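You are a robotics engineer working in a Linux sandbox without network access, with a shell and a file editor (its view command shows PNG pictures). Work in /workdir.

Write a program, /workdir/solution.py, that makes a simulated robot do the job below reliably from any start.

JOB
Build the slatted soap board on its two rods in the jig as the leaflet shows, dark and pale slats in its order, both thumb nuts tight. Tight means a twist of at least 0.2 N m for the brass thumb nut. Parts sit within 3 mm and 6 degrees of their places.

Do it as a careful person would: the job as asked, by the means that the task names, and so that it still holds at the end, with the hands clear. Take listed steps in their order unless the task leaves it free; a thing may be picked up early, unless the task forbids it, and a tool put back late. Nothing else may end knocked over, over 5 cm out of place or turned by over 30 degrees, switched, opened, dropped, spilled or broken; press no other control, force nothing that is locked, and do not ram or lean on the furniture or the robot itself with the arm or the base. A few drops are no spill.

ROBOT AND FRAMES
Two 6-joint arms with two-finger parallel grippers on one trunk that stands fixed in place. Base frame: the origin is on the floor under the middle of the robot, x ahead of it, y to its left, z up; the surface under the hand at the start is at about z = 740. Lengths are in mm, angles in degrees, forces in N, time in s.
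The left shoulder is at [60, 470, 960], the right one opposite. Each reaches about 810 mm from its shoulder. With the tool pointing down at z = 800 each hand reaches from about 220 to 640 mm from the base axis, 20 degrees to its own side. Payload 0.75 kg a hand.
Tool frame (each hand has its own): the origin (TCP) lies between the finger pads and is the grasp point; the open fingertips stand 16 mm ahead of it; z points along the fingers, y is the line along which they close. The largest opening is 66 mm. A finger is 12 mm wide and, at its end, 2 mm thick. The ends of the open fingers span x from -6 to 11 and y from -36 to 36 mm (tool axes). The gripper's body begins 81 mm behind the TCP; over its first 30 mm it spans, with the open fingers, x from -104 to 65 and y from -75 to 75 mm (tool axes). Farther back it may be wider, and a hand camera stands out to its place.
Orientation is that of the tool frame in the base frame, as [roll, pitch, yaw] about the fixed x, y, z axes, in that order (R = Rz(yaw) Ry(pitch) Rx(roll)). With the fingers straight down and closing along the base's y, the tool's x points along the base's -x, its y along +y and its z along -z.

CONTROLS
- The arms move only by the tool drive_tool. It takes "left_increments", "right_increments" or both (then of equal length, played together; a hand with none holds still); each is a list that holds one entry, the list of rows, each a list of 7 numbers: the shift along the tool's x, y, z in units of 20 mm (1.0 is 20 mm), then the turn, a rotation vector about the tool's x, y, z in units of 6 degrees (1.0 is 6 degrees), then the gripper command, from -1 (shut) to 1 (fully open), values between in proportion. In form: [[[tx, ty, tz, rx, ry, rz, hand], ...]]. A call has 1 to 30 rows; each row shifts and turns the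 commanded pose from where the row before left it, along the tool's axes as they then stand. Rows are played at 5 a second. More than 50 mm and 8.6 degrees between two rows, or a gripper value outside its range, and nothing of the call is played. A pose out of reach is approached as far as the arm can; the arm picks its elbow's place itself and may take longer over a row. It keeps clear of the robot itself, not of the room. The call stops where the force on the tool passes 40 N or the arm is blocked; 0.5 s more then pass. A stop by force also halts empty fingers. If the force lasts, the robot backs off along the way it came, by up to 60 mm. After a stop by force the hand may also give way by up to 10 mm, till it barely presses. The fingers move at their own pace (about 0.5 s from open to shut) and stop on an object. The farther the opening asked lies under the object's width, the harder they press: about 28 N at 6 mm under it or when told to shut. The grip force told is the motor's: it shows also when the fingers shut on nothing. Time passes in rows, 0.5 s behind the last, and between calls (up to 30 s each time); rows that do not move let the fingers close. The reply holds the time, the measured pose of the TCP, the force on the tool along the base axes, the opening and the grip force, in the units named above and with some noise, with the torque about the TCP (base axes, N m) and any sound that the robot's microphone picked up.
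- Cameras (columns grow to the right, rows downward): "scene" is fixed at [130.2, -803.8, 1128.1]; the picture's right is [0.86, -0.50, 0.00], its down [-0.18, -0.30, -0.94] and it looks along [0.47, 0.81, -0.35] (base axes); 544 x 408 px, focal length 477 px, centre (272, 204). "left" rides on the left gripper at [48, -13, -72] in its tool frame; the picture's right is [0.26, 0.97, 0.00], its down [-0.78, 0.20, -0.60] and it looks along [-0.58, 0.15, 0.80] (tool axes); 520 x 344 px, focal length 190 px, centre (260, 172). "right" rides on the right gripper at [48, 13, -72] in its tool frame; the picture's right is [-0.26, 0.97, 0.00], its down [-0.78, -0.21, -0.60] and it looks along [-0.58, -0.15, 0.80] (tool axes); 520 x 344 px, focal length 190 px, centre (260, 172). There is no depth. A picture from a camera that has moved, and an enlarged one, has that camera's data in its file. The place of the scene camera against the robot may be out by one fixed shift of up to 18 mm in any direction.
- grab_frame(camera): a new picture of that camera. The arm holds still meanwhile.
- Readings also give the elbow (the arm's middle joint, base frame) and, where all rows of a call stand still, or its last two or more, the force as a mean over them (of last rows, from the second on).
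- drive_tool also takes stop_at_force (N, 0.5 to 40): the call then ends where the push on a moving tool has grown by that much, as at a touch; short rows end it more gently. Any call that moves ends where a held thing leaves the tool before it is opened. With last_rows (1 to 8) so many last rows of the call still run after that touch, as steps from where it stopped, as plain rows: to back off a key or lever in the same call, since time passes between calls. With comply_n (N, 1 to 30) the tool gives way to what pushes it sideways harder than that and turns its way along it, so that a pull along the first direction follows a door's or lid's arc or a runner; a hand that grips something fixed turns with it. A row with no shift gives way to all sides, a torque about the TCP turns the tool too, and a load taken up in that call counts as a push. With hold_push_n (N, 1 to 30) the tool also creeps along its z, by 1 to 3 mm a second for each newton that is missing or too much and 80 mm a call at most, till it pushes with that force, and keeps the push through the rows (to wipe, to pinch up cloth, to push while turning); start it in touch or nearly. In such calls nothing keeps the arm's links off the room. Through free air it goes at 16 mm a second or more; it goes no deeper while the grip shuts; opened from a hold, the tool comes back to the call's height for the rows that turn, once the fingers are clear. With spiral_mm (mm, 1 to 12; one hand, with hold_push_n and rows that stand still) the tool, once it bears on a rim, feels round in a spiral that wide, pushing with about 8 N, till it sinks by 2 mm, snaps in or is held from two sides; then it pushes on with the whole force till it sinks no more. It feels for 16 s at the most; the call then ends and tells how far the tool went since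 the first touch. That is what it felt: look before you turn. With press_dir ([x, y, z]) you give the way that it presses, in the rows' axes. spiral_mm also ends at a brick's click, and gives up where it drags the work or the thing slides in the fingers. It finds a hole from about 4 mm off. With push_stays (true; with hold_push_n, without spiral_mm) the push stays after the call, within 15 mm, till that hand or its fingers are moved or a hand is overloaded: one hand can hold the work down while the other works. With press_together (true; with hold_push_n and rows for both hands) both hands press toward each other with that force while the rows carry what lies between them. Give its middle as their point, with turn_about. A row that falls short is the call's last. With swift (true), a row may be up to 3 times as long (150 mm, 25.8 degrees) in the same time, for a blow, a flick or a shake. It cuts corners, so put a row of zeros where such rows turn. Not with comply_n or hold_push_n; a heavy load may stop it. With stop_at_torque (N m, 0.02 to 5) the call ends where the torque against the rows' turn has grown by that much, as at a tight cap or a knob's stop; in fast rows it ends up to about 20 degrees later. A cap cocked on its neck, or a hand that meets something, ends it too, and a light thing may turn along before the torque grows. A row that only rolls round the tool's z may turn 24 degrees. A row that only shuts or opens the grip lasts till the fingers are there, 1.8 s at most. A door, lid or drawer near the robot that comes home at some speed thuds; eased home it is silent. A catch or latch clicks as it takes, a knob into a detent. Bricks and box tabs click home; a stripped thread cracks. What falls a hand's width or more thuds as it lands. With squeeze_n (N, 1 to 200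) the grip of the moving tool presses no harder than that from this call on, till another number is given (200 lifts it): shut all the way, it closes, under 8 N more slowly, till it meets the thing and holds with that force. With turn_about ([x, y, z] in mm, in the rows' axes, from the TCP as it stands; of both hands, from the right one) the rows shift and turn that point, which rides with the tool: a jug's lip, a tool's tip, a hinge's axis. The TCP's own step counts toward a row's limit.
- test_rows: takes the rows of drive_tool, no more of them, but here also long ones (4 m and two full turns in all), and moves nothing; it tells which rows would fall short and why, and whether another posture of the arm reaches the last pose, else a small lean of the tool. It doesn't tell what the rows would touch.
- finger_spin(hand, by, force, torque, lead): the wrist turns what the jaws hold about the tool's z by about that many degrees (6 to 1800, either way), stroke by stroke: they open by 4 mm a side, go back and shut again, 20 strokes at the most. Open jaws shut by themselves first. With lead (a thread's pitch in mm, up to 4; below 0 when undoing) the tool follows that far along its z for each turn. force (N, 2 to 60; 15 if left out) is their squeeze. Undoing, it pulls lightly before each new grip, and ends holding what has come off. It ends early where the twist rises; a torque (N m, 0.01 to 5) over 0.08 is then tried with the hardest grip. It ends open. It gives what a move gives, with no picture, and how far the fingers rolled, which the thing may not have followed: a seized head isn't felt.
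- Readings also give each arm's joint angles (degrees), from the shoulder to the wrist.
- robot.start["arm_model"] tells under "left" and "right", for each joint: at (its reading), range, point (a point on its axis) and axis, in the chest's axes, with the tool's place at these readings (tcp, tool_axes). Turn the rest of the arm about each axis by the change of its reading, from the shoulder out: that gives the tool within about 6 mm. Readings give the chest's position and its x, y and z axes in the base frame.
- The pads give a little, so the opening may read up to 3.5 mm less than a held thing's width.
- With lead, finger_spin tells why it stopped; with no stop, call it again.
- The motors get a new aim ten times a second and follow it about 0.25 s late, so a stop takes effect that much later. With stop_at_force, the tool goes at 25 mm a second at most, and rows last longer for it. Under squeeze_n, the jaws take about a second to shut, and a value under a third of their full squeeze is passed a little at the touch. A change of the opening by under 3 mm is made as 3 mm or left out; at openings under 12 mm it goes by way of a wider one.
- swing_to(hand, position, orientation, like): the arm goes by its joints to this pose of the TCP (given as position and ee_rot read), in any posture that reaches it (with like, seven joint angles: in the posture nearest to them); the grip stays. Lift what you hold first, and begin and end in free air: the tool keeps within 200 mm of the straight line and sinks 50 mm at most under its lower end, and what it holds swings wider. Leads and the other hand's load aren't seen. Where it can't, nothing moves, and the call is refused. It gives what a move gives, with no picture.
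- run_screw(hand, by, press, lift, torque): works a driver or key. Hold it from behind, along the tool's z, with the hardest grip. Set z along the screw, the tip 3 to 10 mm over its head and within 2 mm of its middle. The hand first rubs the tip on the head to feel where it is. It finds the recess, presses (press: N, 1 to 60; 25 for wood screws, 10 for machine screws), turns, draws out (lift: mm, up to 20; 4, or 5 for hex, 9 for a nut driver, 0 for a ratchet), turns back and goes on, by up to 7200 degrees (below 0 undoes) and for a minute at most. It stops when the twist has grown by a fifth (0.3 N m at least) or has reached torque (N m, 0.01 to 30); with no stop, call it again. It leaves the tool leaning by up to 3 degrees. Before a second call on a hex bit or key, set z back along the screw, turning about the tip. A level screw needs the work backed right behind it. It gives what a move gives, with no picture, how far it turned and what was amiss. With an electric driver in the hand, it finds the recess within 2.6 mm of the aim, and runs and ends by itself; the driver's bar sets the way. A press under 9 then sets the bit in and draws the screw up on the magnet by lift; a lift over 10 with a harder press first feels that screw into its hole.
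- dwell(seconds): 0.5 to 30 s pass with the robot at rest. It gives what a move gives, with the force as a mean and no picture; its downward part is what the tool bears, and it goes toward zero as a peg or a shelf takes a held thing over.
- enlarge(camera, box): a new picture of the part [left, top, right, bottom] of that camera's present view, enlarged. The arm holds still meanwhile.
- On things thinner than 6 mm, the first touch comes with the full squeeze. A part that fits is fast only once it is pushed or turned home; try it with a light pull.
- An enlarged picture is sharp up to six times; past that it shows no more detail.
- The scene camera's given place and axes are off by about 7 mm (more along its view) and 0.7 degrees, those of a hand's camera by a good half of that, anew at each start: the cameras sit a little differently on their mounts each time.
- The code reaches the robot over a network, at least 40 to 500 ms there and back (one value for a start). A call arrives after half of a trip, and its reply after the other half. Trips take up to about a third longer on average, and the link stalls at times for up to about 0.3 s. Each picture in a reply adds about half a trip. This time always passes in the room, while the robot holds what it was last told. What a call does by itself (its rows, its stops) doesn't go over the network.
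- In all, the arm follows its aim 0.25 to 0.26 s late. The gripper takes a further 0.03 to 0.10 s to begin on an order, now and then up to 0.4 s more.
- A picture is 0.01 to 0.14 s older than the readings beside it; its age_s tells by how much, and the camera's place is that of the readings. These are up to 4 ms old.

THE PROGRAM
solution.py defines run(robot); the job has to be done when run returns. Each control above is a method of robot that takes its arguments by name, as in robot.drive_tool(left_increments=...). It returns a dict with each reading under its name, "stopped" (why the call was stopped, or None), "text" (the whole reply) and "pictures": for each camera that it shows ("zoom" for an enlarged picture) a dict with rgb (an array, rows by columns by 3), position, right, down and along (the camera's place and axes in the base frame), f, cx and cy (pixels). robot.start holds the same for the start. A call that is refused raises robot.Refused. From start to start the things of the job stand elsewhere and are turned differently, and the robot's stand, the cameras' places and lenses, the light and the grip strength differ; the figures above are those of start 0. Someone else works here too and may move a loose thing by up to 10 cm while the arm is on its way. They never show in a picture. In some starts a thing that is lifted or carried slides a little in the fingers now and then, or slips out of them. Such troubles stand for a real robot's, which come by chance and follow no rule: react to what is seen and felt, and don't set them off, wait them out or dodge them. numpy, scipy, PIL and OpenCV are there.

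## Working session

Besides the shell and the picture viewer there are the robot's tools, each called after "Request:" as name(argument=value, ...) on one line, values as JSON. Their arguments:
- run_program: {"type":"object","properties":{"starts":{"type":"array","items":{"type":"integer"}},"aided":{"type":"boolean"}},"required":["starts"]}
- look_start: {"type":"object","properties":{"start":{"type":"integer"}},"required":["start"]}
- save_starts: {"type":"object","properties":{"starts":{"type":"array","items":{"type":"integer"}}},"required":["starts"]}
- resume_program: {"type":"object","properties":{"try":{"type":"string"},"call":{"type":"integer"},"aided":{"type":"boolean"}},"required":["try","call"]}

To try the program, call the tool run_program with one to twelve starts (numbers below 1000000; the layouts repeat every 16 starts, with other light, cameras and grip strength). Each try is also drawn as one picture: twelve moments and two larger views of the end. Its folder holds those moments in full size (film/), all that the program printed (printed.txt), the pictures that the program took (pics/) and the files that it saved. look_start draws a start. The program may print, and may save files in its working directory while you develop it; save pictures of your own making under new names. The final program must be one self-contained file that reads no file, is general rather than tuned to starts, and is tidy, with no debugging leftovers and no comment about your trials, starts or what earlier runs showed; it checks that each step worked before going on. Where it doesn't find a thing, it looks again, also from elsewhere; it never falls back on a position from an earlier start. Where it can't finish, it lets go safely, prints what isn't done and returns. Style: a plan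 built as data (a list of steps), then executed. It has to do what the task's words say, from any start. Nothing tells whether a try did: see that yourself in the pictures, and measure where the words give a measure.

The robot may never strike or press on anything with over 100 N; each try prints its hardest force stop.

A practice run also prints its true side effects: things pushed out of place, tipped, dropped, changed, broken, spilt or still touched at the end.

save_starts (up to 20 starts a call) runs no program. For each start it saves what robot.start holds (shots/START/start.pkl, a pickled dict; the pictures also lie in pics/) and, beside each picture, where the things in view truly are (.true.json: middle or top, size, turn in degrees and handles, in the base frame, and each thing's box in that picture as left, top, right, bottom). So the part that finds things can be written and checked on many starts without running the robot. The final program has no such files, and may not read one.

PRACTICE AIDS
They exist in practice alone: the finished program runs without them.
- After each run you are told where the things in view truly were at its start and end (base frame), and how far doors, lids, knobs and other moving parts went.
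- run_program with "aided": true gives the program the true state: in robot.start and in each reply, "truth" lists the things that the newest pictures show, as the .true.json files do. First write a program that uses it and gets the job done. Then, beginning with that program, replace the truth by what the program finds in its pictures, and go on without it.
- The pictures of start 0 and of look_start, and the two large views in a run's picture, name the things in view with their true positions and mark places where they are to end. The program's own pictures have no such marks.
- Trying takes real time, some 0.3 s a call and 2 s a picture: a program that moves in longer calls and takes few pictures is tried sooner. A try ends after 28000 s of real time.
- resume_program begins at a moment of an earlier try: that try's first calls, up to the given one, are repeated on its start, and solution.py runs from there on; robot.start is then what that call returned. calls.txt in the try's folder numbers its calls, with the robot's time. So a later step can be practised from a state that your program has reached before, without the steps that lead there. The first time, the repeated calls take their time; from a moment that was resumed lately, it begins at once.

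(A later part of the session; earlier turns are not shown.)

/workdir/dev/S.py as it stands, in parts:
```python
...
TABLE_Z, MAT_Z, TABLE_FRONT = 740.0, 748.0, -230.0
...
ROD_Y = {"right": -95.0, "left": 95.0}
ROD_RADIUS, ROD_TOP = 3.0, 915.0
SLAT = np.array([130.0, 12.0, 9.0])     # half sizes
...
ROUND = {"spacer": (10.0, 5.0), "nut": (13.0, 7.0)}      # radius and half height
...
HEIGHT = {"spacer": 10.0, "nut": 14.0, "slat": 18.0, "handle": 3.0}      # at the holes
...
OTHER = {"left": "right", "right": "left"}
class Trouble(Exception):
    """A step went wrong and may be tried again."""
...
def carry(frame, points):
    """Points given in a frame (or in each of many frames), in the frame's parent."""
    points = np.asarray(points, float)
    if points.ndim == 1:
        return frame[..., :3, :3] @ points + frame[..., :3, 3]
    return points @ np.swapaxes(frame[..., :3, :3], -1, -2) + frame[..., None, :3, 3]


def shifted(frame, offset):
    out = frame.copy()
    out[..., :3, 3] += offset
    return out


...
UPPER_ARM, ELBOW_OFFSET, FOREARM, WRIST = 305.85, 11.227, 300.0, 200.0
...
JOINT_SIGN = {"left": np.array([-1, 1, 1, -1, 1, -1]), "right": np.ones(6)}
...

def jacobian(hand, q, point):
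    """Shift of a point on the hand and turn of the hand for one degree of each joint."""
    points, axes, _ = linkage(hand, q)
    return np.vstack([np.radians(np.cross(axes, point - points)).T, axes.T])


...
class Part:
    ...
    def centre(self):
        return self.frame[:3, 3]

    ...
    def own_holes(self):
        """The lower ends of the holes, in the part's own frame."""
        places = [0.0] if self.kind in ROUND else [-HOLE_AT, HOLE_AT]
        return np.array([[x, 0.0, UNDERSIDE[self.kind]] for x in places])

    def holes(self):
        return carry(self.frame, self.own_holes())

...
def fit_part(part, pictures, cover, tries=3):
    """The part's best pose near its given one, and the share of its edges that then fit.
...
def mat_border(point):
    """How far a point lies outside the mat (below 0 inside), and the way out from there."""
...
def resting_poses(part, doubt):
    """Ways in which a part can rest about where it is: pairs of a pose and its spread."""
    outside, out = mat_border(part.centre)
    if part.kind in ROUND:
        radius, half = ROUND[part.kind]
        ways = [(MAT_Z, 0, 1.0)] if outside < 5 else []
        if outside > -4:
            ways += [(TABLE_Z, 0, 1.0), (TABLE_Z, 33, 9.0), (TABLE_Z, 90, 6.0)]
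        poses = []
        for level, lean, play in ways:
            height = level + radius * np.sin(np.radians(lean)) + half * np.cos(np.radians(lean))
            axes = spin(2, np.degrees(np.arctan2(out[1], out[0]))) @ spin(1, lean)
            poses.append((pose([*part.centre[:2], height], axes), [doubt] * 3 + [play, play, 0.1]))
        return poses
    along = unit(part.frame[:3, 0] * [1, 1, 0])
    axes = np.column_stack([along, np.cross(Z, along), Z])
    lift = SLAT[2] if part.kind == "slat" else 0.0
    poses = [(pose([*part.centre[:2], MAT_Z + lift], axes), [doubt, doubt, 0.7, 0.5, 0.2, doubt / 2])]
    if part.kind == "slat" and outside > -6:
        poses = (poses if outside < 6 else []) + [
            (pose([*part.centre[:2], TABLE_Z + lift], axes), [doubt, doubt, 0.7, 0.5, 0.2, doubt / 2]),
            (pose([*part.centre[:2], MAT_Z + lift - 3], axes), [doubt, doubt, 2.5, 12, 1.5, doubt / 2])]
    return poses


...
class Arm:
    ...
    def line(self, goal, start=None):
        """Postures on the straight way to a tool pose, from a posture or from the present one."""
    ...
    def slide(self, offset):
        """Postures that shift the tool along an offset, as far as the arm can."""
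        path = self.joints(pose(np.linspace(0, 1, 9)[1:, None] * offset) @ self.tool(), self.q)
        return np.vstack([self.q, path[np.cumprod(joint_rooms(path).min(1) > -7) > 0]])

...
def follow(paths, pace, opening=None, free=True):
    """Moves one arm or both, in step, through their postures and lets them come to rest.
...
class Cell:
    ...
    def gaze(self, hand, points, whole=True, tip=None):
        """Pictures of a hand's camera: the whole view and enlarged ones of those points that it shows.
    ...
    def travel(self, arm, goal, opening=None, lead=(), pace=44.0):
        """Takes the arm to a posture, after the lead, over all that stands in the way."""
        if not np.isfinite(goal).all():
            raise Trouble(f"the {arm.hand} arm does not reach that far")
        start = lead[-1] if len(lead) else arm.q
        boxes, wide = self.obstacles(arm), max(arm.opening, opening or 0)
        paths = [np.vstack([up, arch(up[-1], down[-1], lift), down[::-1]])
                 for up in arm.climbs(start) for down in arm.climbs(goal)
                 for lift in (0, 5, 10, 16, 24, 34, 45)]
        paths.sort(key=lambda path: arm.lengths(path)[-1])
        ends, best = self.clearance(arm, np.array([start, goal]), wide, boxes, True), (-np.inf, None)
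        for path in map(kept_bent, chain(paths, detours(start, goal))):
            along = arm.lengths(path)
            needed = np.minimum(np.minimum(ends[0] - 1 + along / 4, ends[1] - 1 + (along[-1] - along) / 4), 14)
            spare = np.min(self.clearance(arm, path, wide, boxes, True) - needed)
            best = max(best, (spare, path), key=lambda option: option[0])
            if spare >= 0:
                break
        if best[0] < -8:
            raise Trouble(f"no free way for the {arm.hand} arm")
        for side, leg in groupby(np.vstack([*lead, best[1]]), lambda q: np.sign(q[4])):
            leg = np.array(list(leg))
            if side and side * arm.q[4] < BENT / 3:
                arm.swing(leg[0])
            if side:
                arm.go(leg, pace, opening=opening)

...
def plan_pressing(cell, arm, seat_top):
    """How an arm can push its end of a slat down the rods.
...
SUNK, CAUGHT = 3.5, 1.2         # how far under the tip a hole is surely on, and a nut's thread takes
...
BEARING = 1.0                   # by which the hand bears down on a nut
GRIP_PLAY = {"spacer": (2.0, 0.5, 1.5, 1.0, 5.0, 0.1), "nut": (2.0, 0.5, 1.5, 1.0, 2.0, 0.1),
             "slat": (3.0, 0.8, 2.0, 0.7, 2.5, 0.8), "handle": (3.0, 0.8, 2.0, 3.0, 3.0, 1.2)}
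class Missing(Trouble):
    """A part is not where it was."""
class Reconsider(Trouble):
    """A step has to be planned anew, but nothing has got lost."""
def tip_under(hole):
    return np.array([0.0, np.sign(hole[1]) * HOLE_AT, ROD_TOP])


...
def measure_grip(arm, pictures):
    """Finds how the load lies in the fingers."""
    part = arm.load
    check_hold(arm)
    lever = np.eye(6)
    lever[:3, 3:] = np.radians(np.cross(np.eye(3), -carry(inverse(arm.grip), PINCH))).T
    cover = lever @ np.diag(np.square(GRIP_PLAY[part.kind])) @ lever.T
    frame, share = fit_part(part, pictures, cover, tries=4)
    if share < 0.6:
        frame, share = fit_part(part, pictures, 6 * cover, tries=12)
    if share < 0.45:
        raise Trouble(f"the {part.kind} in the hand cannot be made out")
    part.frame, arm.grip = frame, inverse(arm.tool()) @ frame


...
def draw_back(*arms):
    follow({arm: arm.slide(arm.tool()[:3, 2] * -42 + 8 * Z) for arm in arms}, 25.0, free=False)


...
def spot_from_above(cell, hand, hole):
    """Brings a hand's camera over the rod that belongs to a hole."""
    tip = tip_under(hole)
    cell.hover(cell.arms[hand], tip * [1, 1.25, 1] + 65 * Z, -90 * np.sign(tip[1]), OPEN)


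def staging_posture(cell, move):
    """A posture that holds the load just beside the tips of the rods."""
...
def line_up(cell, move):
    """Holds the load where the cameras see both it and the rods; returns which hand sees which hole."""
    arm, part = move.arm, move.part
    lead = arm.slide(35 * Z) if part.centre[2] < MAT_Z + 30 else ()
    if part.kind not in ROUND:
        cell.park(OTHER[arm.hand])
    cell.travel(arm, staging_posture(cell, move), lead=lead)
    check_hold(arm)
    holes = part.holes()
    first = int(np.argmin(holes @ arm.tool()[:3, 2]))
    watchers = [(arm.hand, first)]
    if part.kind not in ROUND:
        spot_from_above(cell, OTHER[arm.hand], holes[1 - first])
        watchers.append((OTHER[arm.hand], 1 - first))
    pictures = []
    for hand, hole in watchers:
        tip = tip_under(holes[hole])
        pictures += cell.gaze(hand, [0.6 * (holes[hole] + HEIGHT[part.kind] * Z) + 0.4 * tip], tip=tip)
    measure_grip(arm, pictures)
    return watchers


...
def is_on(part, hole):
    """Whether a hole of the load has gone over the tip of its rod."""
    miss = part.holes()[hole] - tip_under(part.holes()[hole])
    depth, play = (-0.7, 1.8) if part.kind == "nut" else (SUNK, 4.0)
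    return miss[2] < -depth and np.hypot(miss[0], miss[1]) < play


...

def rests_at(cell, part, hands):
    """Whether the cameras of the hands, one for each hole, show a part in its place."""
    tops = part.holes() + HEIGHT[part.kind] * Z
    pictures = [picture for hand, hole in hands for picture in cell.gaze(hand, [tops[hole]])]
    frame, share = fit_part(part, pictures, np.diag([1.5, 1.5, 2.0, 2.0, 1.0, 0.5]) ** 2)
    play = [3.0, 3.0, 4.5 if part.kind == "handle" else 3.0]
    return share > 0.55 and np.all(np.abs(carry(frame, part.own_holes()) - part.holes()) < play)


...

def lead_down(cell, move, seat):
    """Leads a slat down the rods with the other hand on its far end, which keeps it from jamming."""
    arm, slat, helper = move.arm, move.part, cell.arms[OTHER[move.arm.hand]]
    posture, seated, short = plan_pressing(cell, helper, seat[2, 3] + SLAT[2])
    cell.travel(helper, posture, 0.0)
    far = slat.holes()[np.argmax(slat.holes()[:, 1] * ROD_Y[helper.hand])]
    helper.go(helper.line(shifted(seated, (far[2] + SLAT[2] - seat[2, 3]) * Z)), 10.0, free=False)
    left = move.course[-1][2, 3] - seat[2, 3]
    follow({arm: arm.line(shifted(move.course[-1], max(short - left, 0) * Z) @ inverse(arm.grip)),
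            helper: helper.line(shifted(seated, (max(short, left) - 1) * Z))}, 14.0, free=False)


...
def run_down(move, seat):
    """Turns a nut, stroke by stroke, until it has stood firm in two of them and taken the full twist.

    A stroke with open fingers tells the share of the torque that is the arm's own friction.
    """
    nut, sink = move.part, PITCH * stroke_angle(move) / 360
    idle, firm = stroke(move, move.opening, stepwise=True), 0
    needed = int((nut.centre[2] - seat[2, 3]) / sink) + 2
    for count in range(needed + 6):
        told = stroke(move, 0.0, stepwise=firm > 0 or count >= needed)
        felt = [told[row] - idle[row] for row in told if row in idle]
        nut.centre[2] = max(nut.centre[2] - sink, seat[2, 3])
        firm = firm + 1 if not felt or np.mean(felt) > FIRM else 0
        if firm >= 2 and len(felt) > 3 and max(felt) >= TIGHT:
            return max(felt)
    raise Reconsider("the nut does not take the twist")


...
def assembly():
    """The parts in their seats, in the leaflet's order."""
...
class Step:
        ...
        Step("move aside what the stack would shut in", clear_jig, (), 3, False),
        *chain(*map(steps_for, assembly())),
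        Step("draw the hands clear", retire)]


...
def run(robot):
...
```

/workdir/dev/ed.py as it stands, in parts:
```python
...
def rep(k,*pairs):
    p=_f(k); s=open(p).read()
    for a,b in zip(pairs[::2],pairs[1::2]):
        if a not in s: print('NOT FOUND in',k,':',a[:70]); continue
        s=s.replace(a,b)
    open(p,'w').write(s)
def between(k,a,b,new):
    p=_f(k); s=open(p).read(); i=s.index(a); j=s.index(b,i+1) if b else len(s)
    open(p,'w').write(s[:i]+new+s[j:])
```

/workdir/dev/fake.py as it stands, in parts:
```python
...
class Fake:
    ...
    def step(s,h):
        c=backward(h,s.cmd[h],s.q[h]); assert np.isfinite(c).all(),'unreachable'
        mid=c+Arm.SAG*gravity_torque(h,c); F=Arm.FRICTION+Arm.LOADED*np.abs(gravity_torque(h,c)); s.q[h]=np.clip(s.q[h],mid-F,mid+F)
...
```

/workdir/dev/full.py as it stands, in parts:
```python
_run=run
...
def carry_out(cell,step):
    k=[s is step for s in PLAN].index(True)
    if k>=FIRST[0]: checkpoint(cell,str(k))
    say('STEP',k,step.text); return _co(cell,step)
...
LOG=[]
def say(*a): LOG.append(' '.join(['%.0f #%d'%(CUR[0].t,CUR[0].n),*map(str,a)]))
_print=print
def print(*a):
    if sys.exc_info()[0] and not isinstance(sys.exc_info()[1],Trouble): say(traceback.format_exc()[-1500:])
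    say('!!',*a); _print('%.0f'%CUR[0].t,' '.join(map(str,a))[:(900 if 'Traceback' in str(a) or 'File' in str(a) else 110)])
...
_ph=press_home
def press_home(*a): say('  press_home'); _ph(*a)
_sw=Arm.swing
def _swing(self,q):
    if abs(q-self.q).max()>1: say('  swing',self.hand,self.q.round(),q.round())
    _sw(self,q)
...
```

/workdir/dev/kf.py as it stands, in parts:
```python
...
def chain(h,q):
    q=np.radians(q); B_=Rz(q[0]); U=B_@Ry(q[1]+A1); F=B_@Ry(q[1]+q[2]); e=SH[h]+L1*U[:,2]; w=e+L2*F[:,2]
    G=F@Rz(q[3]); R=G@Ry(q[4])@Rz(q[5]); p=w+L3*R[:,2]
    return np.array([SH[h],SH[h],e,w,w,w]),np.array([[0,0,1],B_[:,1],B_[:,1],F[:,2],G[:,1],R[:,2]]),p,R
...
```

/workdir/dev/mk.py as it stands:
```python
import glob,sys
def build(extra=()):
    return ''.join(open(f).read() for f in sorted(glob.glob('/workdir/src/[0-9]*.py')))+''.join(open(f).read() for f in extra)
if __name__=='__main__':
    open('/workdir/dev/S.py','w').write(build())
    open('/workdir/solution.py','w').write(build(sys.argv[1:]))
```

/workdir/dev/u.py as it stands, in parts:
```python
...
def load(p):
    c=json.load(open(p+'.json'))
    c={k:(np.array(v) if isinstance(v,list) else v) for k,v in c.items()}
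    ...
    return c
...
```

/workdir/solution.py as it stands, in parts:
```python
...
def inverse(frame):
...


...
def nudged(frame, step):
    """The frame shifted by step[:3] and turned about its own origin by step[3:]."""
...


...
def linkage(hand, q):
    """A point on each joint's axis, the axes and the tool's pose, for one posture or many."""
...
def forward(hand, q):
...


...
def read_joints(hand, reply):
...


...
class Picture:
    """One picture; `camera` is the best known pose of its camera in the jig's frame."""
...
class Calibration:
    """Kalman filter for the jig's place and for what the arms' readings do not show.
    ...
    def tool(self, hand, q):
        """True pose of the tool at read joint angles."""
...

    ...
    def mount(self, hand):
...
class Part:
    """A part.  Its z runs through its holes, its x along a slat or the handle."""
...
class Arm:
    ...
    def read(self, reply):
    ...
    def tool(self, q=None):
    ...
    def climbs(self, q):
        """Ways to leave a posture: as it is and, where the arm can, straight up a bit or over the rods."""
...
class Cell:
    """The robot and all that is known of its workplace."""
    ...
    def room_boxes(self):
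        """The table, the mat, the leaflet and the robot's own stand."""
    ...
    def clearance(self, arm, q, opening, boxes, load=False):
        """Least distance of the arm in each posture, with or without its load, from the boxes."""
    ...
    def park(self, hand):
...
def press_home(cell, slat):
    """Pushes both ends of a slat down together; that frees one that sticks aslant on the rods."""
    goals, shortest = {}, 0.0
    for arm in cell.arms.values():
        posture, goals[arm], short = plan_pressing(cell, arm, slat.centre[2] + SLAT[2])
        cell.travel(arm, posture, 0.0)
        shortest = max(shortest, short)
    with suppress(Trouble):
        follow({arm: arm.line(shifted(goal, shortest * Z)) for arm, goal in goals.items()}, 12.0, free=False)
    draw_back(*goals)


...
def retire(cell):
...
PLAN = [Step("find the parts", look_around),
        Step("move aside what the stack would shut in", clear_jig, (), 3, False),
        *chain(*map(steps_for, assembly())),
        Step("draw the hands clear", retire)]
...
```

```bash
cd /workdir/runs; ls; for r in */; do n=$(grep -c ' held ' $r/log.txt 2>/dev/null); m=$(grep -E 'left the tool|not between|not where|did not stay' $r/log.txt 2>/dev/null | cut -c1-130); echo "$r held=$n $m"; done | grep -v 'held= $'; python3 - <<'E'
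import pickle,glob
for f in sorted(glob.glob('/workdir/runs/*/log.pkl')):
    try: log,_=pickle.load(open(f,'rb'))
    except Exception as e: continue
    for n,(name,k,r) in enumerate(log):
        t=r.get('text','')
        for w in('left the tool','thud','robot\'s body','itself','other arm','blocked'):
            if w in t: print(f.split('/')[-2],n+1,w,[l[:140] for l in t.split('\n') if w in l][:1])
E
```

```text
002_start0
003_start3
004_start4
005_start0
005_start11
005_start6
005_start8
006_start0
006_start6
006_start9
007_start0
007_start10
007_start11
007_start15
007_start4
007_start6
007_start7
007_start8
008_start3
009_start0
009_start11
009_start8
010_start0
010_start11
011_start0
012_start0
013_start0
015_start0
016_start0
016_start3
016_start5
016_start8
020_start0
020_start3
020_start5
020_start8
021_start10
021_start2
021_start4
021_start6
022_start1009
022_start1010
022_start1012
022_start1014
016_start0/ held=4 47 #21 !! move aside what the stack would shut in: the spacer is not where it was
016_start3/ held=0 37 #20 !! put a spacer on the right rod at 771 mm: the spacer is not where it was
71 #40 !! put a spacer on the right rod at 771 mm: the spacer is not where it was
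98 #63 !! put a spacer on the right rod at 771 mm: the spacer is not where it was
128 #84 !! put a spacer on the right rod at 771 mm: the spacer is not where it was
152 #105 !! put a spacer on the right rod at 771 mm: the spacer is not where it was
189 #129 !! put a spacer on the right rod at 771 mm: the spacer is not where it was
216 #150 !! put a spacer on the right rod at 771 mm: the spacer is not where it was
016_start5/ held=3 
016_start8/ held=6 377 #247 !! put a pale slat on both rods at 785 mm: the slat is not where it was
408 #265 !! put a pale slat on both rods at 785 mm: the slat is not where it was
020_start0/ held=19 749 #460 !! put a handle on both rods at 906 mm: the handle is not where it was
1434 #701 !! turn the thumb nut on the right rod tight: the right arm was stopped: stopped in row 9 (right hand): the held thing l
2687 #1042 !! turn the thumb nut on the right rod tight: the nut is not between the fingers
2704 #1051 !! turn the thumb nut on the right rod tight: the nut is not between the fingers
020_start3/ held=16 
020_start5/ held=22 342 #231 !! put a dark slat on both rods at 841 mm: an arm was stopped: stopped in row 4 (left hand): the held thing left the tool
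560 #386 !! put a spacer on the left rod at 883 mm: the spacer is not where it was
1586 #814 !! turn the thumb nut on the left rod tight: the nut is not between the fingers
1710 #860 !! turn the thumb nut on the left rod tight: the left arm was stopped: stopped in row 8 (left hand): the held thing left
2267 #1053 !! turn the thumb nut on the left rod tight: the nut is not between the fingers
2280 #1062 !! turn the thumb nut on the left rod tight: the left arm was stopped: stopped in row 8 (left hand): the held thing lef
2479 #1138 !! turn the thumb nut on the left rod tight: the nut is not between the fingers
020_start8/ held=21 1024 #594 !! turn the thumb nut on the right rod tight: the right arm was stopped: stopped in row 8 (right hand): the held thing l
2395 #1008 !! turn the thumb nut on the right rod tight: the right arm was stopped: stopped in row 9 (right hand): the held thing 
021_start10/ held=0 
021_start2/ held=1 
021_start4/ held=1 
021_start6/ held=1 
022_start1009/ held=20 298 #173 !! put a dark slat on both rods at 813 mm: an arm was stopped: stopped in row 6 (left hand): the held thing left the tool
022_start1010/ held=20 
022_start1012/ held=20 122 #66 !! put a spacer on the left rod at 771 mm: the spacer is not where it was
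022_start1014/ held=19 
016_start0 154 thud ['heard: thud']
016_start5 103 blocked ['stopped in row 11 (right hand): the arm was blocked; the commanded pose is now the measured one']
016_start5 105 blocked ['stopped in row 20 (right hand): the arm was blocked; the commanded pose is now the measured one']
016_start5 113 blocked ['stopped in row 15 (right hand): the arm was blocked; the commanded pose is now the measured one']
016_start5 121 blocked ['stopped in row 14 (right hand): the arm was blocked; the commanded pose is now the measured one']
016_start5 123 blocked ['stopped in row 26 (right hand): the arm was blocked; the commanded pose is now the measured one']
020_start0 698 left the tool ['stopped in row 9 (right hand): the held thing left the tool; the commanded pose is now the measured one']
020_start3 447 thud ['heard: thud']
020_start5 231 left the tool ['stopped in row 4 (left hand): the held thing left the tool; the commanded pose is now the measured one']
020_start5 857 left the tool ['stopped in row 8 (left hand): the held thing left the tool; the commanded pose is now the measured one']
020_start5 1059 left the tool ['stopped in row 8 (left hand): the held thing left the tool; the commanded pose is now the measured one']
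020_start8 591 left the tool ['stopped in row 8 (right hand): the held thing left the tool; the commanded pose is now the measured one']
020_start8 1005 left the tool ['stopped in row 9 (right hand): the held thing left the tool; the commanded pose is now the measured one']
022_start1009 173 left the tool ['stopped in row 6 (left hand): the held thing left the tool; the commanded pose is now the measured one']
022_start1012 386 robot's body ["right hand out of reach, approached as far as the arm can: row 2 (row 2: the arm would meet the robot's body; short by 9.0 mm and 0.0 degree"]
022_start1014 581 thud ['heard: thud']
```

```bash
cd /workdir; sed -n 1,135p src/40_parts.py; sed -n '/^def threading_courses/,/^def hand_gaps/p' src/70_plans.py
```

```text
# ---------------------------------------------------------------------------------------------
# The parts and how they are found


def cylinder_edges(radius, low, high, eye, inner, outer, count=36, step=2.0):
    """Outline of a cylinder about the z axis, as seen from the eye."""
    rows, distance = [], np.hypot(eye[0], eye[1])
    for height, cap_shows in ((high, eye[2] > high), (low, eye[2] < low)):
        ring = edge_ring(height * Z, radius, inner, outer, count)
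        rows.append(ring[(ring[:, 6:9] @ eye > radius) != cap_shows])
    if distance > 1.5 * radius:
        for side in (-1, 1):
            out = spin(2, side * np.degrees(np.arccos(radius / distance))) @ unit(eye * [1, 1, 0])
            rows.append(edge_line(radius * out + low * Z, radius * out + high * Z, out, inner,
                                  outer, step))
    return np.vstack(rows)


def hole_edges(centre, radius, around, within=ANY, count=16):
    ring = edge_ring(centre, radius, around, within, count)
    ring[:, 6:9] *= -1
    return ring


def spacer_edges(eye, close):
    """Outline of a spacer and, in a close view, the rim of its face and both ends of its bore."""
    radius, half = ROUND["spacer"]
    if not close:
        return cylinder_edges(radius, -half, half, eye, DULL, ANY)
    face = half * np.sign(eye[2]) * Z
    rim, bore = edge_ring(face, radius, GREY, ANY, 36), hole_edges(-0.86 * face, 3.75, ANY, BRIGHTER)
    rays = (eye - bore[:, :3]) / (eye[2] - bore[:, 2:3])
    through = np.linalg.norm((bore[:, :3] + 1.72 * face[2] * rays)[:, :2], axis=1) < 3.2
    rows = [cylinder_edges(radius, -half, half, eye, GREY, ANY), rim[rim[:, 6:9] @ eye > radius]]
    if abs(unit(eye)[2]) > 0.4:
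        rows += [hole_edges(face, 4.55, GREY, DARKER, 24), bore[through]]
    return np.vstack(rows)


def handle_edges(eye):
    """Outline of the handle, its holes and, seen from above its middle, the ends of its bar."""
    rows, (foot, low), (bar, high) = [], HANDLE_LINE[-1], HANDLE_LINE[3]
    for side in (-1, 1):
        y, sink = side * HANDLE_HALF_WIDTH, HANDLE_THICK * (side * eye[1] > HANDLE_HALF_WIDTH)
        rows += [edge_line([a[0], y, a[1] - sink], [b[0], y, b[1] - sink], side * Y, GREY, ANY, 3.0)
                 for a, b in zip(HANDLE_LINE, HANDLE_LINE[1:])]
        ends = [(foot, low - HANDLE_THICK * (side * eye[0] > foot))] + [(bar, high)] * int(abs(eye[0]) < 35)
        rows += [edge_line([side * x, -7, z], [side * x, 7, z], side * X, GREY, ANY, 1.2) for x, z in ends]
        rows.append(hole_edges([side * HOLE_AT, 0, HANDLE_THICK], HOLE_RADIUS + 0.3, GREY))
    return np.vstack(rows)


def box_corners(half):
    return np.array([[x, y, z] for x in (-1, 1) for y in (-1, 1) for z in (-1, 1)]) * half


@dataclass(eq=False)
class Part:
    """A part.  Its z runs through its holes, its x along a slat or the handle."""
    kind: str                       # "spacer", "nut", "slat" or "handle"
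    frame: np.ndarray
    shade: str = ""                 # of a slat: "dark" or "pale"
    awkward: bool = False           # whether it was last found to lie badly for the hands
    inspected: bool = False         # whether it has been seen from close by

    @property
    def centre(self):
        return self.frame[:3, 3]

    @property
    def width(self):
        return 2 * HALF_WIDTH[self.kind]

    def own_holes(self):
        """The lower ends of the holes, in the part's own frame."""
        places = [0.0] if self.kind in ROUND else [-HOLE_AT, HOLE_AT]
        return np.array([[x, 0.0, UNDERSIDE[self.kind]] for x in places])

    def holes(self):
        return carry(self.frame, self.own_holes())

    def own_edges(self, eye, focal=0.0):
        """Edges seen from the eye, in the part's own frame."""
        close = focal > 2 * np.linalg.norm(eye)
        if self.kind == "spacer":
            return spacer_edges(eye, close)
        if self.kind == "nut":
            radius, half = ROUND["nut"]
            if close and abs(unit(eye)[2]) > 0.4:
                return edge_ring(half * np.sign(eye[2]) * Z, NUT_FACE, NOT_TEAL, ANY, 60)
            return cylinder_edges(radius - 0.4, NUT_COLLAR - half, half, eye, WOOD, NOT_WOOD)
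        if self.kind == "slat":
            rows = [box_outline(-SLAT, SLAT, eye, WARM, ANY, (2, 3), 3, 4, False),
                    box_outline(-SLAT, SLAT, eye, WARM, ANY, (0, 1), 2, 1.5, False)]
            return np.vstack(rows + [hole_edges([side * HOLE_AT, 0, SLAT[2]], HOLE_RADIUS, WARM, DARKER,
                                                32 if close else 12) for side in (-1, 1)])
        return handle_edges(eye)

    def own_boxes(self):
        """Boxes that fill the part, each a frame and half sizes, in the part's own frame."""
        if self.kind == "slat":
            return [(pose(), SLAT)]
        if self.kind in ROUND:
            return [(pose(), np.array(ROUND[self.kind])[[0, 0, 1]])]
        boxes = []
        for a, b in zip(HANDLE_LINE, HANDLE_LINE[1:]):
            (x, z), (run, rise) = (a + b) / 2, b - a
            boxes.append((pose([x, 0, z], spin(1, -np.degrees(np.arctan2(rise, run))))
                          @ pose(-HANDLE_THICK / 2 * Z),
                          np.array([np.hypot(run, rise) / 2, HANDLE_HALF_WIDTH, HANDLE_THICK / 2])))
        return boxes

    def boxes(self):
        return [(self.frame @ frame, half) for frame, half in self.own_boxes()]

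    def outline(self, picture, margin=0):
        if self.kind in ROUND:
            radius, half = ROUND[self.kind]
            rims = [edge_ring(z * Z, radius, ANY, ANY, 16)[:, :3] for z in (-half, half)]
            return picture.outline(carry(self.frame, np.vstack(rims)), margin)
        return boxes_outline(picture, self.boxes(), margin)


def boxes_outline(picture, boxes, margin=0):
    mask = np.zeros_like(picture.hidden)
    for frame, half in boxes:
        mask |= picture.outline(carry(frame, box_corners(half)), margin)
    return mask


def fit_part(part, pictures, cover, tries=3):
    """The part's best pose near its given one, and the share of its edges that then fit.

def threading_courses(kind, seat):
    """Rows of a part's poses from over the rods to where it is let go; low ones cost less."""
    entry = ROD_TOP + ENTRY - seat[2, 3] - UNDERSIDE[kind]
    if kind == "nut":
        return stroke_courses(shifted(seat, (entry - ENTRY) * Z), (45, 30))
    turned = seat @ symmetries(kind, 10, flips=False)
    drops = [drop for drop in (2, 15, 30, 45, 60) if drop < max(entry - 30, 3)]
    return (np.concatenate([pose(np.linspace(entry, drop, 3)[:, None] * Z) @ turned[:, None]
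                            for drop in drops]), np.repeat(drops, len(turned)) / 20)


def resting_courses(kind, spot):
    """Rows of poses that put a part down on the mat; a round one may lean, for it falls flat."""
    if kind in ROUND:
        heading, lean = combinations(range(0, 360, 15), range(-40, 41, 10))
        radius, half = ROUND[kind]
        rise = radius * np.abs(np.sin(np.radians(lean))) + half * (np.cos(np.radians(lean)) - 1)
        low = shifted(spot @ pose(rotation=spin(2, heading) @ spin(1, lean)), (rise[:, None] + 2) * Z)
    else:
        lean, low = np.zeros(2), shifted(spot @ symmetries(kind), 2 * Z)
    return np.stack([shifted(low, HOVER * Z), low], 1), (lean / 25) ** 2


@dataclass
class Move:
    """How an arm takes a part, and the poses through which it leads the part at the end."""
    arm: Arm
    part: Part
    taken: np.ndarray               # the part's frame, turned by one of its symmetries
    style: np.ndarray               # the tool in that frame
    opening: float
    approach: np.ndarray            # the arm's posture over the part
    course: np.ndarray
    arrival: np.ndarray             # the arm's posture at the start of the course
    cost: float

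    @property
    def handy(self):
        """Whether the hand's camera looks down on a round part, as it does on the others."""
        return self.part.kind not in ROUND or 0.33 < self.style[0, 2] < 0.83


def rough_effort(arm, tools):
    """Effort of rows of tool poses with the better of the wrist's two bends, uncalibrated."""
    tools = arm.calibration.jig() @ tools
    return np.minimum(*(effort(backward(arm.hand, tools, way * np.ones(6), True)) for way in (1, -1)))


def hand_gaps(hand, tools, opening, boxes):
```

```bash
cd /workdir; git status 2>/dev/null | head -2; ls -la --time-style=full-iso src solution.py | cut -c30-; cat dev/ed.py dev/dry.py
```

```text
93 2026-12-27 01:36:16.084411007 +0000 solution.py



6 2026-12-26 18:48:36.283336977 +0000 .
6 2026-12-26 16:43:23.606401338 +0000 ..
0 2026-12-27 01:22:30.577239359 +0000 10_base.py
1 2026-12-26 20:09:59.228891339 +0000 20_vision.py
3 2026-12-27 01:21:21.257976678 +0000 30_calibration.py
8 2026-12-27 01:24:48.775413296 +0000 40_parts.py
3 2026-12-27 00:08:55.517702614 +0000 50_arm.py
7 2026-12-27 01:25:25.128609168 +0000 60_cell.py
5 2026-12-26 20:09:59.231734301 +0000 70_plans.py
4 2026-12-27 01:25:25.126780896 +0000 80_skills.py
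0 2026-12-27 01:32:48.347255732 +0000 90_job.py
import glob
def _f(k): return glob.glob(f'/workdir/src/{k}*.py')[0]
def rep(k,*pairs):
    p=_f(k); s=open(p).read()
    for a,b in zip(pairs[::2],pairs[1::2]):
        if a not in s: print('NOT FOUND in',k,':',a[:70]); continue
        s=s.replace(a,b)
    open(p,'w').write(s)
def between(k,a,b,new):
    p=_f(k); s=open(p).read(); i=s.index(a); j=s.index(b,i+1) if b else len(s)
    open(p,'w').write(s[:i]+new+s[j:])
import sys,importlib.util,os,time
from fake import *
sp=importlib.util.spec_from_file_location('sol','/workdir/solution.py'); m=importlib.util.module_from_spec(sp); sys.modules['sol']=m; sp.loader.exec_module(m)
import ov,tcal
def true_parts(n):
    off=np.r_[np.add([528,-100],tcal.SHIFT[n%16]),0]; out=[]
    for t in ov.truth(n):
        k={'slat s':'spacer','brass ':'nut','steel ':'handle'}.get(t['name'][:6],'slat'); c=t['centre']-off-[0,0,15*(k=='handle')]
        if k in ROUND: o=mat_border(c)[1]; Rm=spin(2,np.degrees(np.arctan2(o[1],o[0])))@spin(1,t['tilt'])
        else: Rm=spin(2,t['yaw'])@spin(0,-t['tilt'])
        out.append(m.Part(k,pose(c,Rm),t['name'][:4] if k=='slat' else ''))
    return out
def with_nuts(n):
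    P=true_parts(n); f=f'/workdir/runs/007_start{n%16}/log.pkl'
    P=[p for p in P if p.kind!='nut']+[m.Part('spacer',pose([x,y,753.])) for x,y in ((52,-79),(101,-104)) if n%16==6]
    if os.path.exists(f): return P+[m.Part(k,fr,sh) for k,sh,fr in pickle.load(open(f,'rb'))[1][0][1] if k=='nut']
    return P+[m.Part('nut',pose([x,y,755.])) for x,y in ((-20,-345),(70,-200))]
if __name__=='__main__':
  os.makedirs('/tmp/dry/%d'%os.getpid(),exist_ok=True); os.chdir('/tmp/dry/%d'%os.getpid()); tk=m.take; tw=m._tw; tt=m.turn_tight
  m.checkpoint=lambda *a:None
  ab=m.Calibration.absorb
  def absorb(self,picture,q,opening,landmarks,cover_up):
    if picture.rgb.std()>1 and picture.rgb[...,0].std()>1: return ab(self,picture,q,opening,landmarks,cover_up)
    picture.tool=self.tool(picture.hand,q); picture.camera=picture.tool@self.mount(picture.hand); picture.q,picture.counts=q,None
  v0=m.Cell.view
  def view(self,hand): p=v0(self,hand); p.n=0; return p
  m.Calibration.absorb=absorb; m.find_tip=lambda *a:None
  for n in map(int,sys.argv[1:]):
    F=Fake(n); P=with_nuts(n); N=[0]; m.LOG.clear(); t0=time.time()
    def take(c,mv): F.width=mv.part.width-1; tk(c,mv)
    def twist(*a):
        N[0]+=1; return {k:.3*(N[0]>4) for k in tw(*a)}
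    def turn_tight(*a): N[0]=0; tt(*a)
    m._tw=twist; m.turn_tight=turn_tight
    m.Cell.view=view; m.take=take; m.find_parts=lambda *a:P; m._sp=lambda *a:1.; m._fp=lambda p,*a,**k:(p.frame,1.); m.run(F)
    os.rename('log.txt',f'../log{n}.txt'); print('start',n,'t',F.t,'cpu',time.time()-t0)
    for l in m.LOG:
        if 'strokes' in l or 'lead_down' in l or '!!' in l or 'shift' in l or ('take' in l and not ' tilt 38 ' in l and ' spacer' in l): print('   ',l)
```

```bash
cd /workdir/dev; cat fake.py | head -70; cat > t_park.py <<'E'
import sys,importlib.util,pickle,numpy as np
sp=importlib.util.spec_from_file_location('sol','/workdir/solution.py'); m=importlib.util.module_from_spec(sp); sys.modules['sol']=m; sp.loader.exec_module(m)
class U(pickle.Unpickler):
    def find_class(s,mod,name):
        return getattr(m,name) if hasattr(m,name) and not mod.startswith(('numpy','scipy','builtins')) else super().find_class(mod,name)
def load(run,k): return U(open(f'/workdir/runs/{run}/ck_{k}.pkl','rb')).load()[0]
def logof(run): return pickle.load(open(f'/workdir/runs/{run}/log.pkl','rb'))[0]
if __name__=='__main__':
    c=load('022_start1010',6); log=logof('022_start1010')
    for a in c.arms.values(): a.read(log[191][2]); print(a.hand,a.q.round(),a.tool()[:3,3].round())
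    arm=c.arms['right']
    print([len(p) for p in arm.climbs(arm.q)])
    def go(path,*a,**k): print(np.round(path[::4])); print(np.round(arm.tool(path)[::4,:3,3])); arm.q=path[-1]
    arm.go=go; arm.swing=lambda q:print('swing')
    c.park('right')
    c=load('022_start1012',15); log=logof('022_start1012'); arm=c.arms['right']
    for n in (384,386):
        arm.read(log[n-1][2]); print(m.linkage('right',arm.q)[0][2:4].round(), c.clearance(arm,arm.q[None],29,c.room_boxes()[3:]))
E
python3 t_park.py
```

```text
"""kinematic stand-in robot for dry runs: no physics, pictures are blank"""
import numpy as np,pickle
from S import *
class Fake:
    class Refused(Exception): pass
    def __init__(s,n):
        s.start=pickle.load(open(f'/workdir/shots/{n}/start.pkl','rb')); s.q={h:read_joints(h,s.start) for h in SHOULDER}; s.cmd={h:forward(h,s.q[h]) for h in s.q}; s.op={h:66. for h in s.q}; s.t=0
        s.lens={h:inverse(s.cmd[h])@Picture(s.start['pictures'][h]).told for h in s.q}; s.block=None
    def held(s,h): return s.width
    width=0
    def reply(s):
        r={'stopped':None,'time_s':round(s.t,1),'text':''}
        for h,q in s.q.items():
            T=forward(h,q); r[h+'_position']=T[:3,3]; r[h+'_ee_rot']=Rotation.from_matrix(T[:3,:3]).as_euler('xyz',degrees=True); r[h+'_opening']=s.op[h]; r[h+'_contact_force']=[0,0,0]; r[h+'_wrist_torque']=[0,0,0]; r[h+'_joint angles']=np.insert(q*JOINT_SIGN[h],2,0)
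        return r
    def step(s,h):
        c=backward(h,s.cmd[h],s.q[h]); assert np.isfinite(c).all(),'unreachable'
        mid=c+Arm.SAG*gravity_torque(h,c); F=Arm.FRICTION+Arm.LOADED*np.abs(gravity_torque(h,c)); s.q[h]=np.clip(s.q[h],mid-F,mid+F)
    def swing_to(s,hand,position,orientation,like):
        s.cmd[hand]=pose(position,Rotation.from_euler('xyz',orientation,degrees=True).as_matrix()); s.step(hand); s.t+=1.5; return s.reply()
    def drive_tool(s,**k):
        for h in s.q:
            for r in k.get(h+'_increments',[[]])[0]:
                r=np.array(r); s.cmd[h]=s.cmd[h]@pose(r[:3]*20,turn(r[3:6]*6)); s.step(h); s.t+=.2; s.op[h]=max((r[6]+1)*33,s.held(h))
        s.t+=.8; return s.reply()
    def grab_frame(s,camera):
        if camera=='scene': return {'pictures':{},'stopped':None}
        C=forward(camera,s.q[camera])@s.lens[camera]; d=dict(s.start['pictures'][camera]); s.t+=.5
        d.update(rgb=np.full_like(d['rgb'],128),position=C[:3,3],right=C[:3,0],down=C[:3,1],along=C[:3,2]); return {'pictures':{camera:d,'zoom':d},'stopped':None}
    def enlarge(s,camera,box): return s.grab_frame(camera)
left [ -35.   -9.  122. -145.  -50.  -72.] [-72. 378. 990.]
right [  41.   51.   58. -144.  -50.  -64.] [ -5.  66. 853.]
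[1, 10, 10]
[[  41.   51.   58. -144.  -50.  -64.]
 [  41.   30.   58. -144.  -50.  -64.]
 [  41.    1.   58. -144.  -50.  -64.]
 [  39.  -29.   65. -133.  -42.  -71.]
 [  36.  -55.   72. -121.  -33.  -78.]
 [  33.  -55.   80. -109.  -23.  -85.]
 [  30.  -55.   87.  -96.  -14.  -92.]
 [  27.  -55.   95.  -84.  -10.  -99.]]
[[  -5.   66.  853.]
 [  -8.   63. 1092.]
 [-113.  -28. 1377.]
 [-300. -196. 1564.]
 [-496. -356. 1612.]
 [-454. -350. 1610.]
 [-399. -351. 1597.]
 [-348. -343. 1567.]]
swing
[[  26.  -55.   99.  -78.   10. -102.]
 [  23.  -55.  106.  -66.   10. -109.]
 [  20.  -55.  114.  -54.   19. -116.]
 [  17.  -46.  121.  -42.   29. -123.]
 [  14.  -40.  129.  -30.   38. -130.]
 [  14.  -29.  130.  -28.   40. -131.]
 [  14.  -18.  130.  -28.   40. -131.]]
[[-286. -392. 1538.]
 [-241. -379. 1484.]
 [-192. -394. 1405.]
 [-114. -394. 1268.]
 [-103. -404. 1134.]
 [ -84. -400. 1059.]
 [ -72. -397.  991.]]
[[ 144. -221. 1116.]
 [ 208.  -31.  892.]] [14.69]
[[ 133. -229. 1135.]
 [ 191.  -36.  913.]] [-3.51]
```

```bash
cd /workdir/dev; cp -r ../src /tmp/src_022; python3 - <<'E'
from ed import *
rep('80',
'''    if share < 0.45:
        raise Trouble(f"the {part.kind} in the hand cannot be made out")''','''    if share < 0.38:
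        raise Trouble(f"the {part.kind} in the hand cannot be made out")''',
'''    lead = arm.slide(35 * Z) if part.centre[2] < MAT_Z + 30 else ()
    if part.kind not in ROUND:
        cell.park(OTHER[arm.hand])
    cell.travel(arm, staging_posture(cell, move), lead=lead)
''','''    if part.kind not in ROUND:
        cell.park(OTHER[arm.hand])
    cell.travel(arm, staging_posture(cell, move), lead=arm.slide(35 * Z))
''',
'''    miss = part.holes()[hole] - tip_under(part.holes()[hole])
    depth, play = (-0.7, 1.8) if part.kind == "nut" else (SUNK, 4.0)
    return miss[2] < -depth and np.hypot(miss[0], miss[1]) < play
''','''    holes = part.holes()
    miss, higher = holes[hole] - tip_under(holes[hole]), holes[hole, 2] - holes[:, 2].min()
    depth, play = (-0.7, 1.8) if part.kind == "nut" else (SUNK, 4.0)
    return miss[2] < -depth and np.hypot(miss[0], miss[1]) < play and higher < 4.5
''',
'''        if firm >= 2 and len(felt) > 3''','''        if firm >= 3 and len(felt) > 3''',
'''until it has stood firm in two of them''','''until it has stood firm in three of them''',
'''for count in range(needed + 6):''','''for count in range(needed + 8):''')
between('80','def rests_at(','def lead_down(','''def sighted(cell, part, hands, cover):
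    """The pose of a part on the rods, and the share that fits, as the hands see it; one hand a hole."""
    tops = part.holes() + HEIGHT[part.kind] * Z
    pictures = [picture for hand, hole in hands for picture in cell.gaze(hand, [tops[hole]])]
    return fit_part(part, pictures, cover, tries=3 if cover.max() < 5 else 12)


def rests_at(cell, part, hands):
    """Whether the cameras of the hands show a part in its place."""
    frame, share = sighted(cell, part, hands, np.diag([1.5, 1.5, 2.0, 2.0, 1.0, 0.5]) ** 2)
    play = [3.0, 3.0, DEPTH_PLAY[part.kind]]
    return share > 0.55 and np.all(np.abs(carry(frame, part.own_holes()) - part.holes()) < play)


def look_down_on(cell, part):
    """Brings a camera over each hole of a part on the rods; returns which hand sees which hole."""
    watchers = [("left" if hole[1] > 0 else "right", k) for k, hole in enumerate(part.holes())]
    if part.kind in ROUND:
        cell.park(OTHER[watchers[0][0]])
    for hand, hole in watchers:
        spot_from_above(cell, hand, part.holes()[hole])
    return watchers


def work_ends(cell, slat, stations):
    """Leads the shut fingertips of both hands over the ends of a slat on the rods, in step.

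    A station tells how far out from their pressing points they are, how far both are to the left,
    and their height, which is kept to what the arms reach.
    """
    top, goals, lowest = slat.centre[2] + SLAT[2], {}, -np.inf
    for arm in cell.arms.values():
        posture, goals[arm], short = plan_pressing(cell, arm, top)
        cell.travel(arm, posture, 0.0)
        lowest = max(lowest, short) if short else lowest
    with suppress(Trouble):
        for out, left, height in stations:
            follow({arm: arm.line(shifted(goal, [0, out * np.sign(ROD_Y[arm.hand]) + left,
                                                 max(height - top, lowest)]))
                    for arm, goal in goals.items()}, 12.0, free=False)
    draw_back(*goals)


def press_home(cell, slat):
    """Rubs along a slat that may hang on the tips and presses down one that may stick aslant."""
    rubs = [(0, left, ROD_TOP - 3) for left in (0, -7, 7, 0)]
    work_ends(cell, slat, rubs + [(0, 0, slat.centre[2] + SLAT[2] - 4)])


def nudge_free(cell, slat):
    """Nudges a slat that hangs on the tips from one end and from the other."""
    nudges = [(28, left, ROD_TOP - 9) for left in (0, -11, 11, 0)]
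    work_ends(cell, slat, [(28, 0, ROD_TOP + 12)] + nudges)


def confirm_seat(cell, watchers=()):
    """Looks whether the part that was let go on the rods has its place.

    A slat is helped to it; a handle that lies beside a rod is listed to be taken again.
    """
    part = cell.threaded
    seated = (watchers and rests_at(cell, part, watchers)) or rests_at(cell, part, look_down_on(cell, part))
    for remedy in (press_home, nudge_free, press_home) if part.kind == "slat" else ():
        if not seated:
            remedy(cell, part)
            seated = rests_at(cell, part, look_down_on(cell, part))
    cell.threaded = None
    if not seated and part.kind == "handle":
        part.frame, share = sighted(cell, part, look_down_on(cell, part), np.diag([2, 6, 4, 4, 2, 3.5]) ** 2)
        if share > 0.55:
            cell.loose.append(part)
            raise Reconsider("the handle lies beside its place")
    if not seated:
        raise Missing(f"the {part.kind} has not come to its place")
    cell.stack.append(part)


''')
rep('80','''GRIP_PLAY = {''','''DEPTH_PLAY = {"spacer": 7.0, "nut": 3.0, "slat": 3.0, "handle": 4.5}    # of a seat, as seen along the rod
GRIP_PLAY = {''')
rep('40','''    outside, out = mat_border(part.centre)
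    if part.kind in ROUND:
        radius, half''','''    if part.centre[2] > ROD_TOP - 30:
        return [(part.frame, [doubt, doubt, 1.5, 2.0, 1.0, doubt / 2])]
    outside, out = mat_border(part.centre)
    if part.kind in ROUND:
        radius, half''')
rep('60','''            spare = np.min(self.clearance(arm, path, wide, boxes, True) - needed)
''','''            spare = min(np.min(self.clearance(arm, path, wide, boxes, True) - needed), outreach(path).min() - 90)
''')
rep('10','''def jacobian(''','''def outreach(q):
    """How far the wrist lies out from the shoulder's upright axis, near which rows cannot steer the arm."""
    upper, fore = np.radians(q[..., 1] + ELBOW_OFFSET), np.radians(q[..., 1] + q[..., 2])
    return UPPER_ARM * np.sin(upper) + FOREARM * np.sin(fore)


def jacobian(''')
rep('90','''        *chain(*map(steps_for, assembly())),
''','''        *chain(*map(steps_for, assembly())),
        Step("make sure that the first thumb nut has stayed tight", tighten, (assembly()[-2],), 3, False),
''')
E
grep -n "seen_from_above" ../src/* full.py; python3 - <<'E'
import pickle,glob,sys
sys.path.insert(0,'/workdir/dev')
import subprocess; subprocess.run('python3 mk.py logrobot.py full.py',shell=True)
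from S import *
for f in sorted(glob.glob('/workdir/runs/02[02]*/log.pkl')):
    log,_=pickle.load(open(f,'rb'))
    o=np.array([[outreach(np.array(r[h+'_joint angles'])[[0,1,3,4,5,6]]*JOINT_SIGN[h]) for h in('left','right')] for _,_,r in log if 'left_position' in r])
    print(f.split('/')[-2],np.sort(o.min(1))[:8].round())
E
```

```text
020_start0 [176. 178. 188. 230. 230. 254. 254. 255.]
020_start3 [152. 152. 185. 187. 187. 193. 194. 206.]
020_start5 [138. 156. 159. 171. 173. 204. 207. 207.]
020_start8 [201. 212. 223. 258. 258. 258. 263. 263.]
022_start1009 [147. 149. 149. 151. 163. 166. 166. 178.]
022_start1010 [-47. -13. -13. -13. -12. -12.  11.  17.]
022_start1012 [122. 139. 153. 166. 172. 194. 198. 219.]
022_start1014 [218. 219. 241. 242. 242. 243. 246. 247.]
```

```bash
cd /workdir/dev; python3 - <<'E'
from ed import *
rep('80','''    top, goals, lowest = slat.centre[2] + SLAT[2], {}, -np.inf
''','''    top, goals, shortest = slat.centre[2] + SLAT[2], {}, 0.0
''','''        lowest = max(lowest, short) if short else lowest
''','''        shortest = max(shortest, short)
''','max(height - top, lowest)]))','max(height - top, shortest - 4)]))','(0, -11, 11, 0)','(0, -12, 12, 0)',
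'rubs + [(0, 0, slat.centre[2] + SLAT[2] - 4)]','rubs + [(0, 0, slat.centre[2])]')
s=open('full.py').read()
s=s.replace('''def press_home(*a): say('  press_home'); _ph(*a)
''','''def press_home(*a): say('  press_home'); _ph(*a)
_nf=nudge_free
def nudge_free(*a): say('  nudge_free'); _nf(*a)
''')
open('full.py','w').write(s)
open('res.py','w').write('''
class _U(pickle.Unpickler):
    def find_class(s,mod,name):
        return globals()[name] if name in('Cell','Arm','Part','Calibration') else super().find_class(mod,name)
def revive(R,run,k,n):
    d='/workdir/runs/'+run; now=R.start
    c=_U(open(f'{d}/ck_{k}.pkl','rb')).load()[0]; R.start=pickle.load(open(d+'/start.pkl','rb')); c.robot=R; R.n=n
    c.calibration.state=[p for p in pickle.load(open(d+'/band.pkl','rb'))[1] if p['n']<=n][-1]['state']
    r=[r for _,_,r in pickle.load(open(d+'/log.pkl','rb'))[0][:n] if 'left_position' in r][-1]; c.reply=r
    for a in c.arms.values(): a.read(r); a.command=None; a.asked_opening=min(a.opening,66.)
    seat=PLAN[k].arguments[0]; c.loose=[p for p in c.loose if p.kind!=seat.kind]; c.threaded=Part(seat.kind,seat.frame.copy(),seat.shade)
    return c
def job(R):
    t=R.start.get('time_s',0)
    if t<5: return _run(R)
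    run,k,n=('022_start1009',16,544) if t<880 else ('022_start1014',17,533)
    c=revive(R,run,k,n)
    for step in PLAN[k:18]:
        if not carry_out(c,step): break
    retire(c)
    for l in LOG:
        if 'swing' not in l and 'CK' not in l: _print(l[:150])
''')
E
python3 mk.py logrobot.py full.py res.py; python3 - <<'E'
import sys,importlib.util,os,pickle
sys.path.insert(0,'/workdir/dev'); os.chdir('/workdir/dev')
from fake import *
sp=importlib.util.spec_from_file_location('sol','/workdir/solution.py'); m=importlib.util.module_from_spec(sp); sys.modules['sol']=m; sp.loader.exec_module(m)
os.makedirs('/tmp/dry/r',exist_ok=True); os.chdir('/tmp/dry/r')
def absorb(self,picture,q,opening,landmarks,cover_up):
    picture.tool=self.tool(picture.hand,q); picture.camera=picture.tool@self.mount(picture.hand); picture.q,picture.counts=q,None
m.Calibration.absorb=absorb; m.find_tip=lambda *a:None; m.checkpoint=lambda *a:None
v0=m.Cell.view
def view(self,hand): p=v0(self,hand); p.n=0; return p
m.Cell.view=view; tk=m.take
for run,n,t in(('022_start1009',544,856),('022_start1014',533,896)):
    F=Fake(1); st=pickle.load(open(f'/workdir/runs/{run}/start.pkl','rb')); F.start=st
    F.lens={h:inverse(forward(h,read_joints(h,st)))@Picture(st['pictures'][h]).told for h in F.q}
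    r=[r for _,_,r in pickle.load(open(f'/workdir/runs/{run}/log.pkl','rb'))[0][:n] if 'left_position' in r][-1]
    F.q={h:read_joints(h,r) for h in F.q}; F.cmd={h:forward(h,F.q[h]) for h in F.q}; F.start=dict(st,time_s=t); m.LOG.clear(); N=[0]
    def fp(p,*a,**k):
        N[0]+=1; f=p.frame.copy()
        if N[0]<=(3 if t<880 else 2):
            f=shifted(f,[0,0,10]) if t<880 else nudged(f,np.array([2,0,4.5,2.7,0,-1]))
        return f,1.
    def take(c,mv): F.width=mv.part.width-1; tk(c,mv)
    m.take=take; m._fp=fp; m.run(F)
E
```

```text
0 #544 STEP 16 put a dark slat on both rods at 897 mm
6 #552   rests slat False 1.00 [[0.0, 0.0, 10.0], [0.0, 0.0, 10.0]]
6 #552   press_home
34 #566   rests slat False 1.00 [[0.0, 0.0, 10.0], [0.0, 0.0, 10.0]]
34 #566   nudge_free
62 #580   rests slat False 1.00 [[0.0, 0.0, 10.0], [0.0, 0.0, 10.0]]
62 #580   press_home
90 #594   rests slat True 1.00 [[0.0, 0.0, 0.0], [0.0, 0.0, 0.0]]
90 #594 STEP 17 put a handle on both rods at 906 mm
90 #594 take handle right [-120.    0.  748.] tilt 28 cost 0.4
106 #601   settle 1 [-0.4 -0.  -0.1]
107 #602   held 17.0 [ 0.   0.  -0.1]
118 #610   grip handle 1.00 [0. 0. 0.] [-0. -0.  0.] holes [[-20.1, -11.4, 11.2], [-20.2, -11.4, 11.2]]
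122 #611   settle 1 [0.  0.1 0.1]
124 #615   grip handle 1.00 [0. 0. 0.] [-0. -0.  0.] holes [[-0.1, 0.2, -7.1], [-0.1, -0.2, 4.8]]
127 #616   settle 1 [-0.1 -0.  -0.2]
129 #620   grip handle 1.00 [-0.  0.  0.] [-0. -0. -0.] holes [[0.1, -0.0, -7.4], [0.3, -0.0, -8.4]]
137 #627   rests handle True 1.00 [[0.0, 0.0, 0.0], [0.0, 0.0, 0.0]]
11 put a handle on both rods at 906 mm: the handle lies beside its place
0 #533 STEP 17 put a handle on both rods at 906 mm
6 #541   rests handle False 1.00 [[0.3, 0.1, 0.0], [3.7, -0.1, 9.0]]
11 #547 !! put a handle on both rods at 906 mm: the handle lies beside its place
11 #547 take handle right [  2.   0. 910.] tilt 56 cost 1.4
27 #555   settle 1 [-0.4 -0.5 -1.9]
28 #556   held 17.0 [0. 0. 0.]
38 #564   grip handle 1.00 [0. 0. 0.] [-0.  0.  0.] holes [[-20.3, -13.1, 10.6], [-20.2, -13.1, 9.5]]
45 #567   settle 3 [0.3 0.7 0.9]
47 #570   grip handle 1.00 [0. 0. 0.] [ 0. -0. -0.] holes [[-0.5, 0.2, -7.8], [-0.4, -0.2, 3.9]]
49 #571   settle 1 [0.2 0.3 0.3]
52 #574   grip handle 1.00 [0. 0. 0.] [ 0. -0.  0.] holes [[1.5, -2.0, -7.4], [2.1, -2.0, -8.9]]
58 #581   rests handle True 1.00 [[0.0, 0.0, 0.0], [0.0, 0.0, 0.0]]
```

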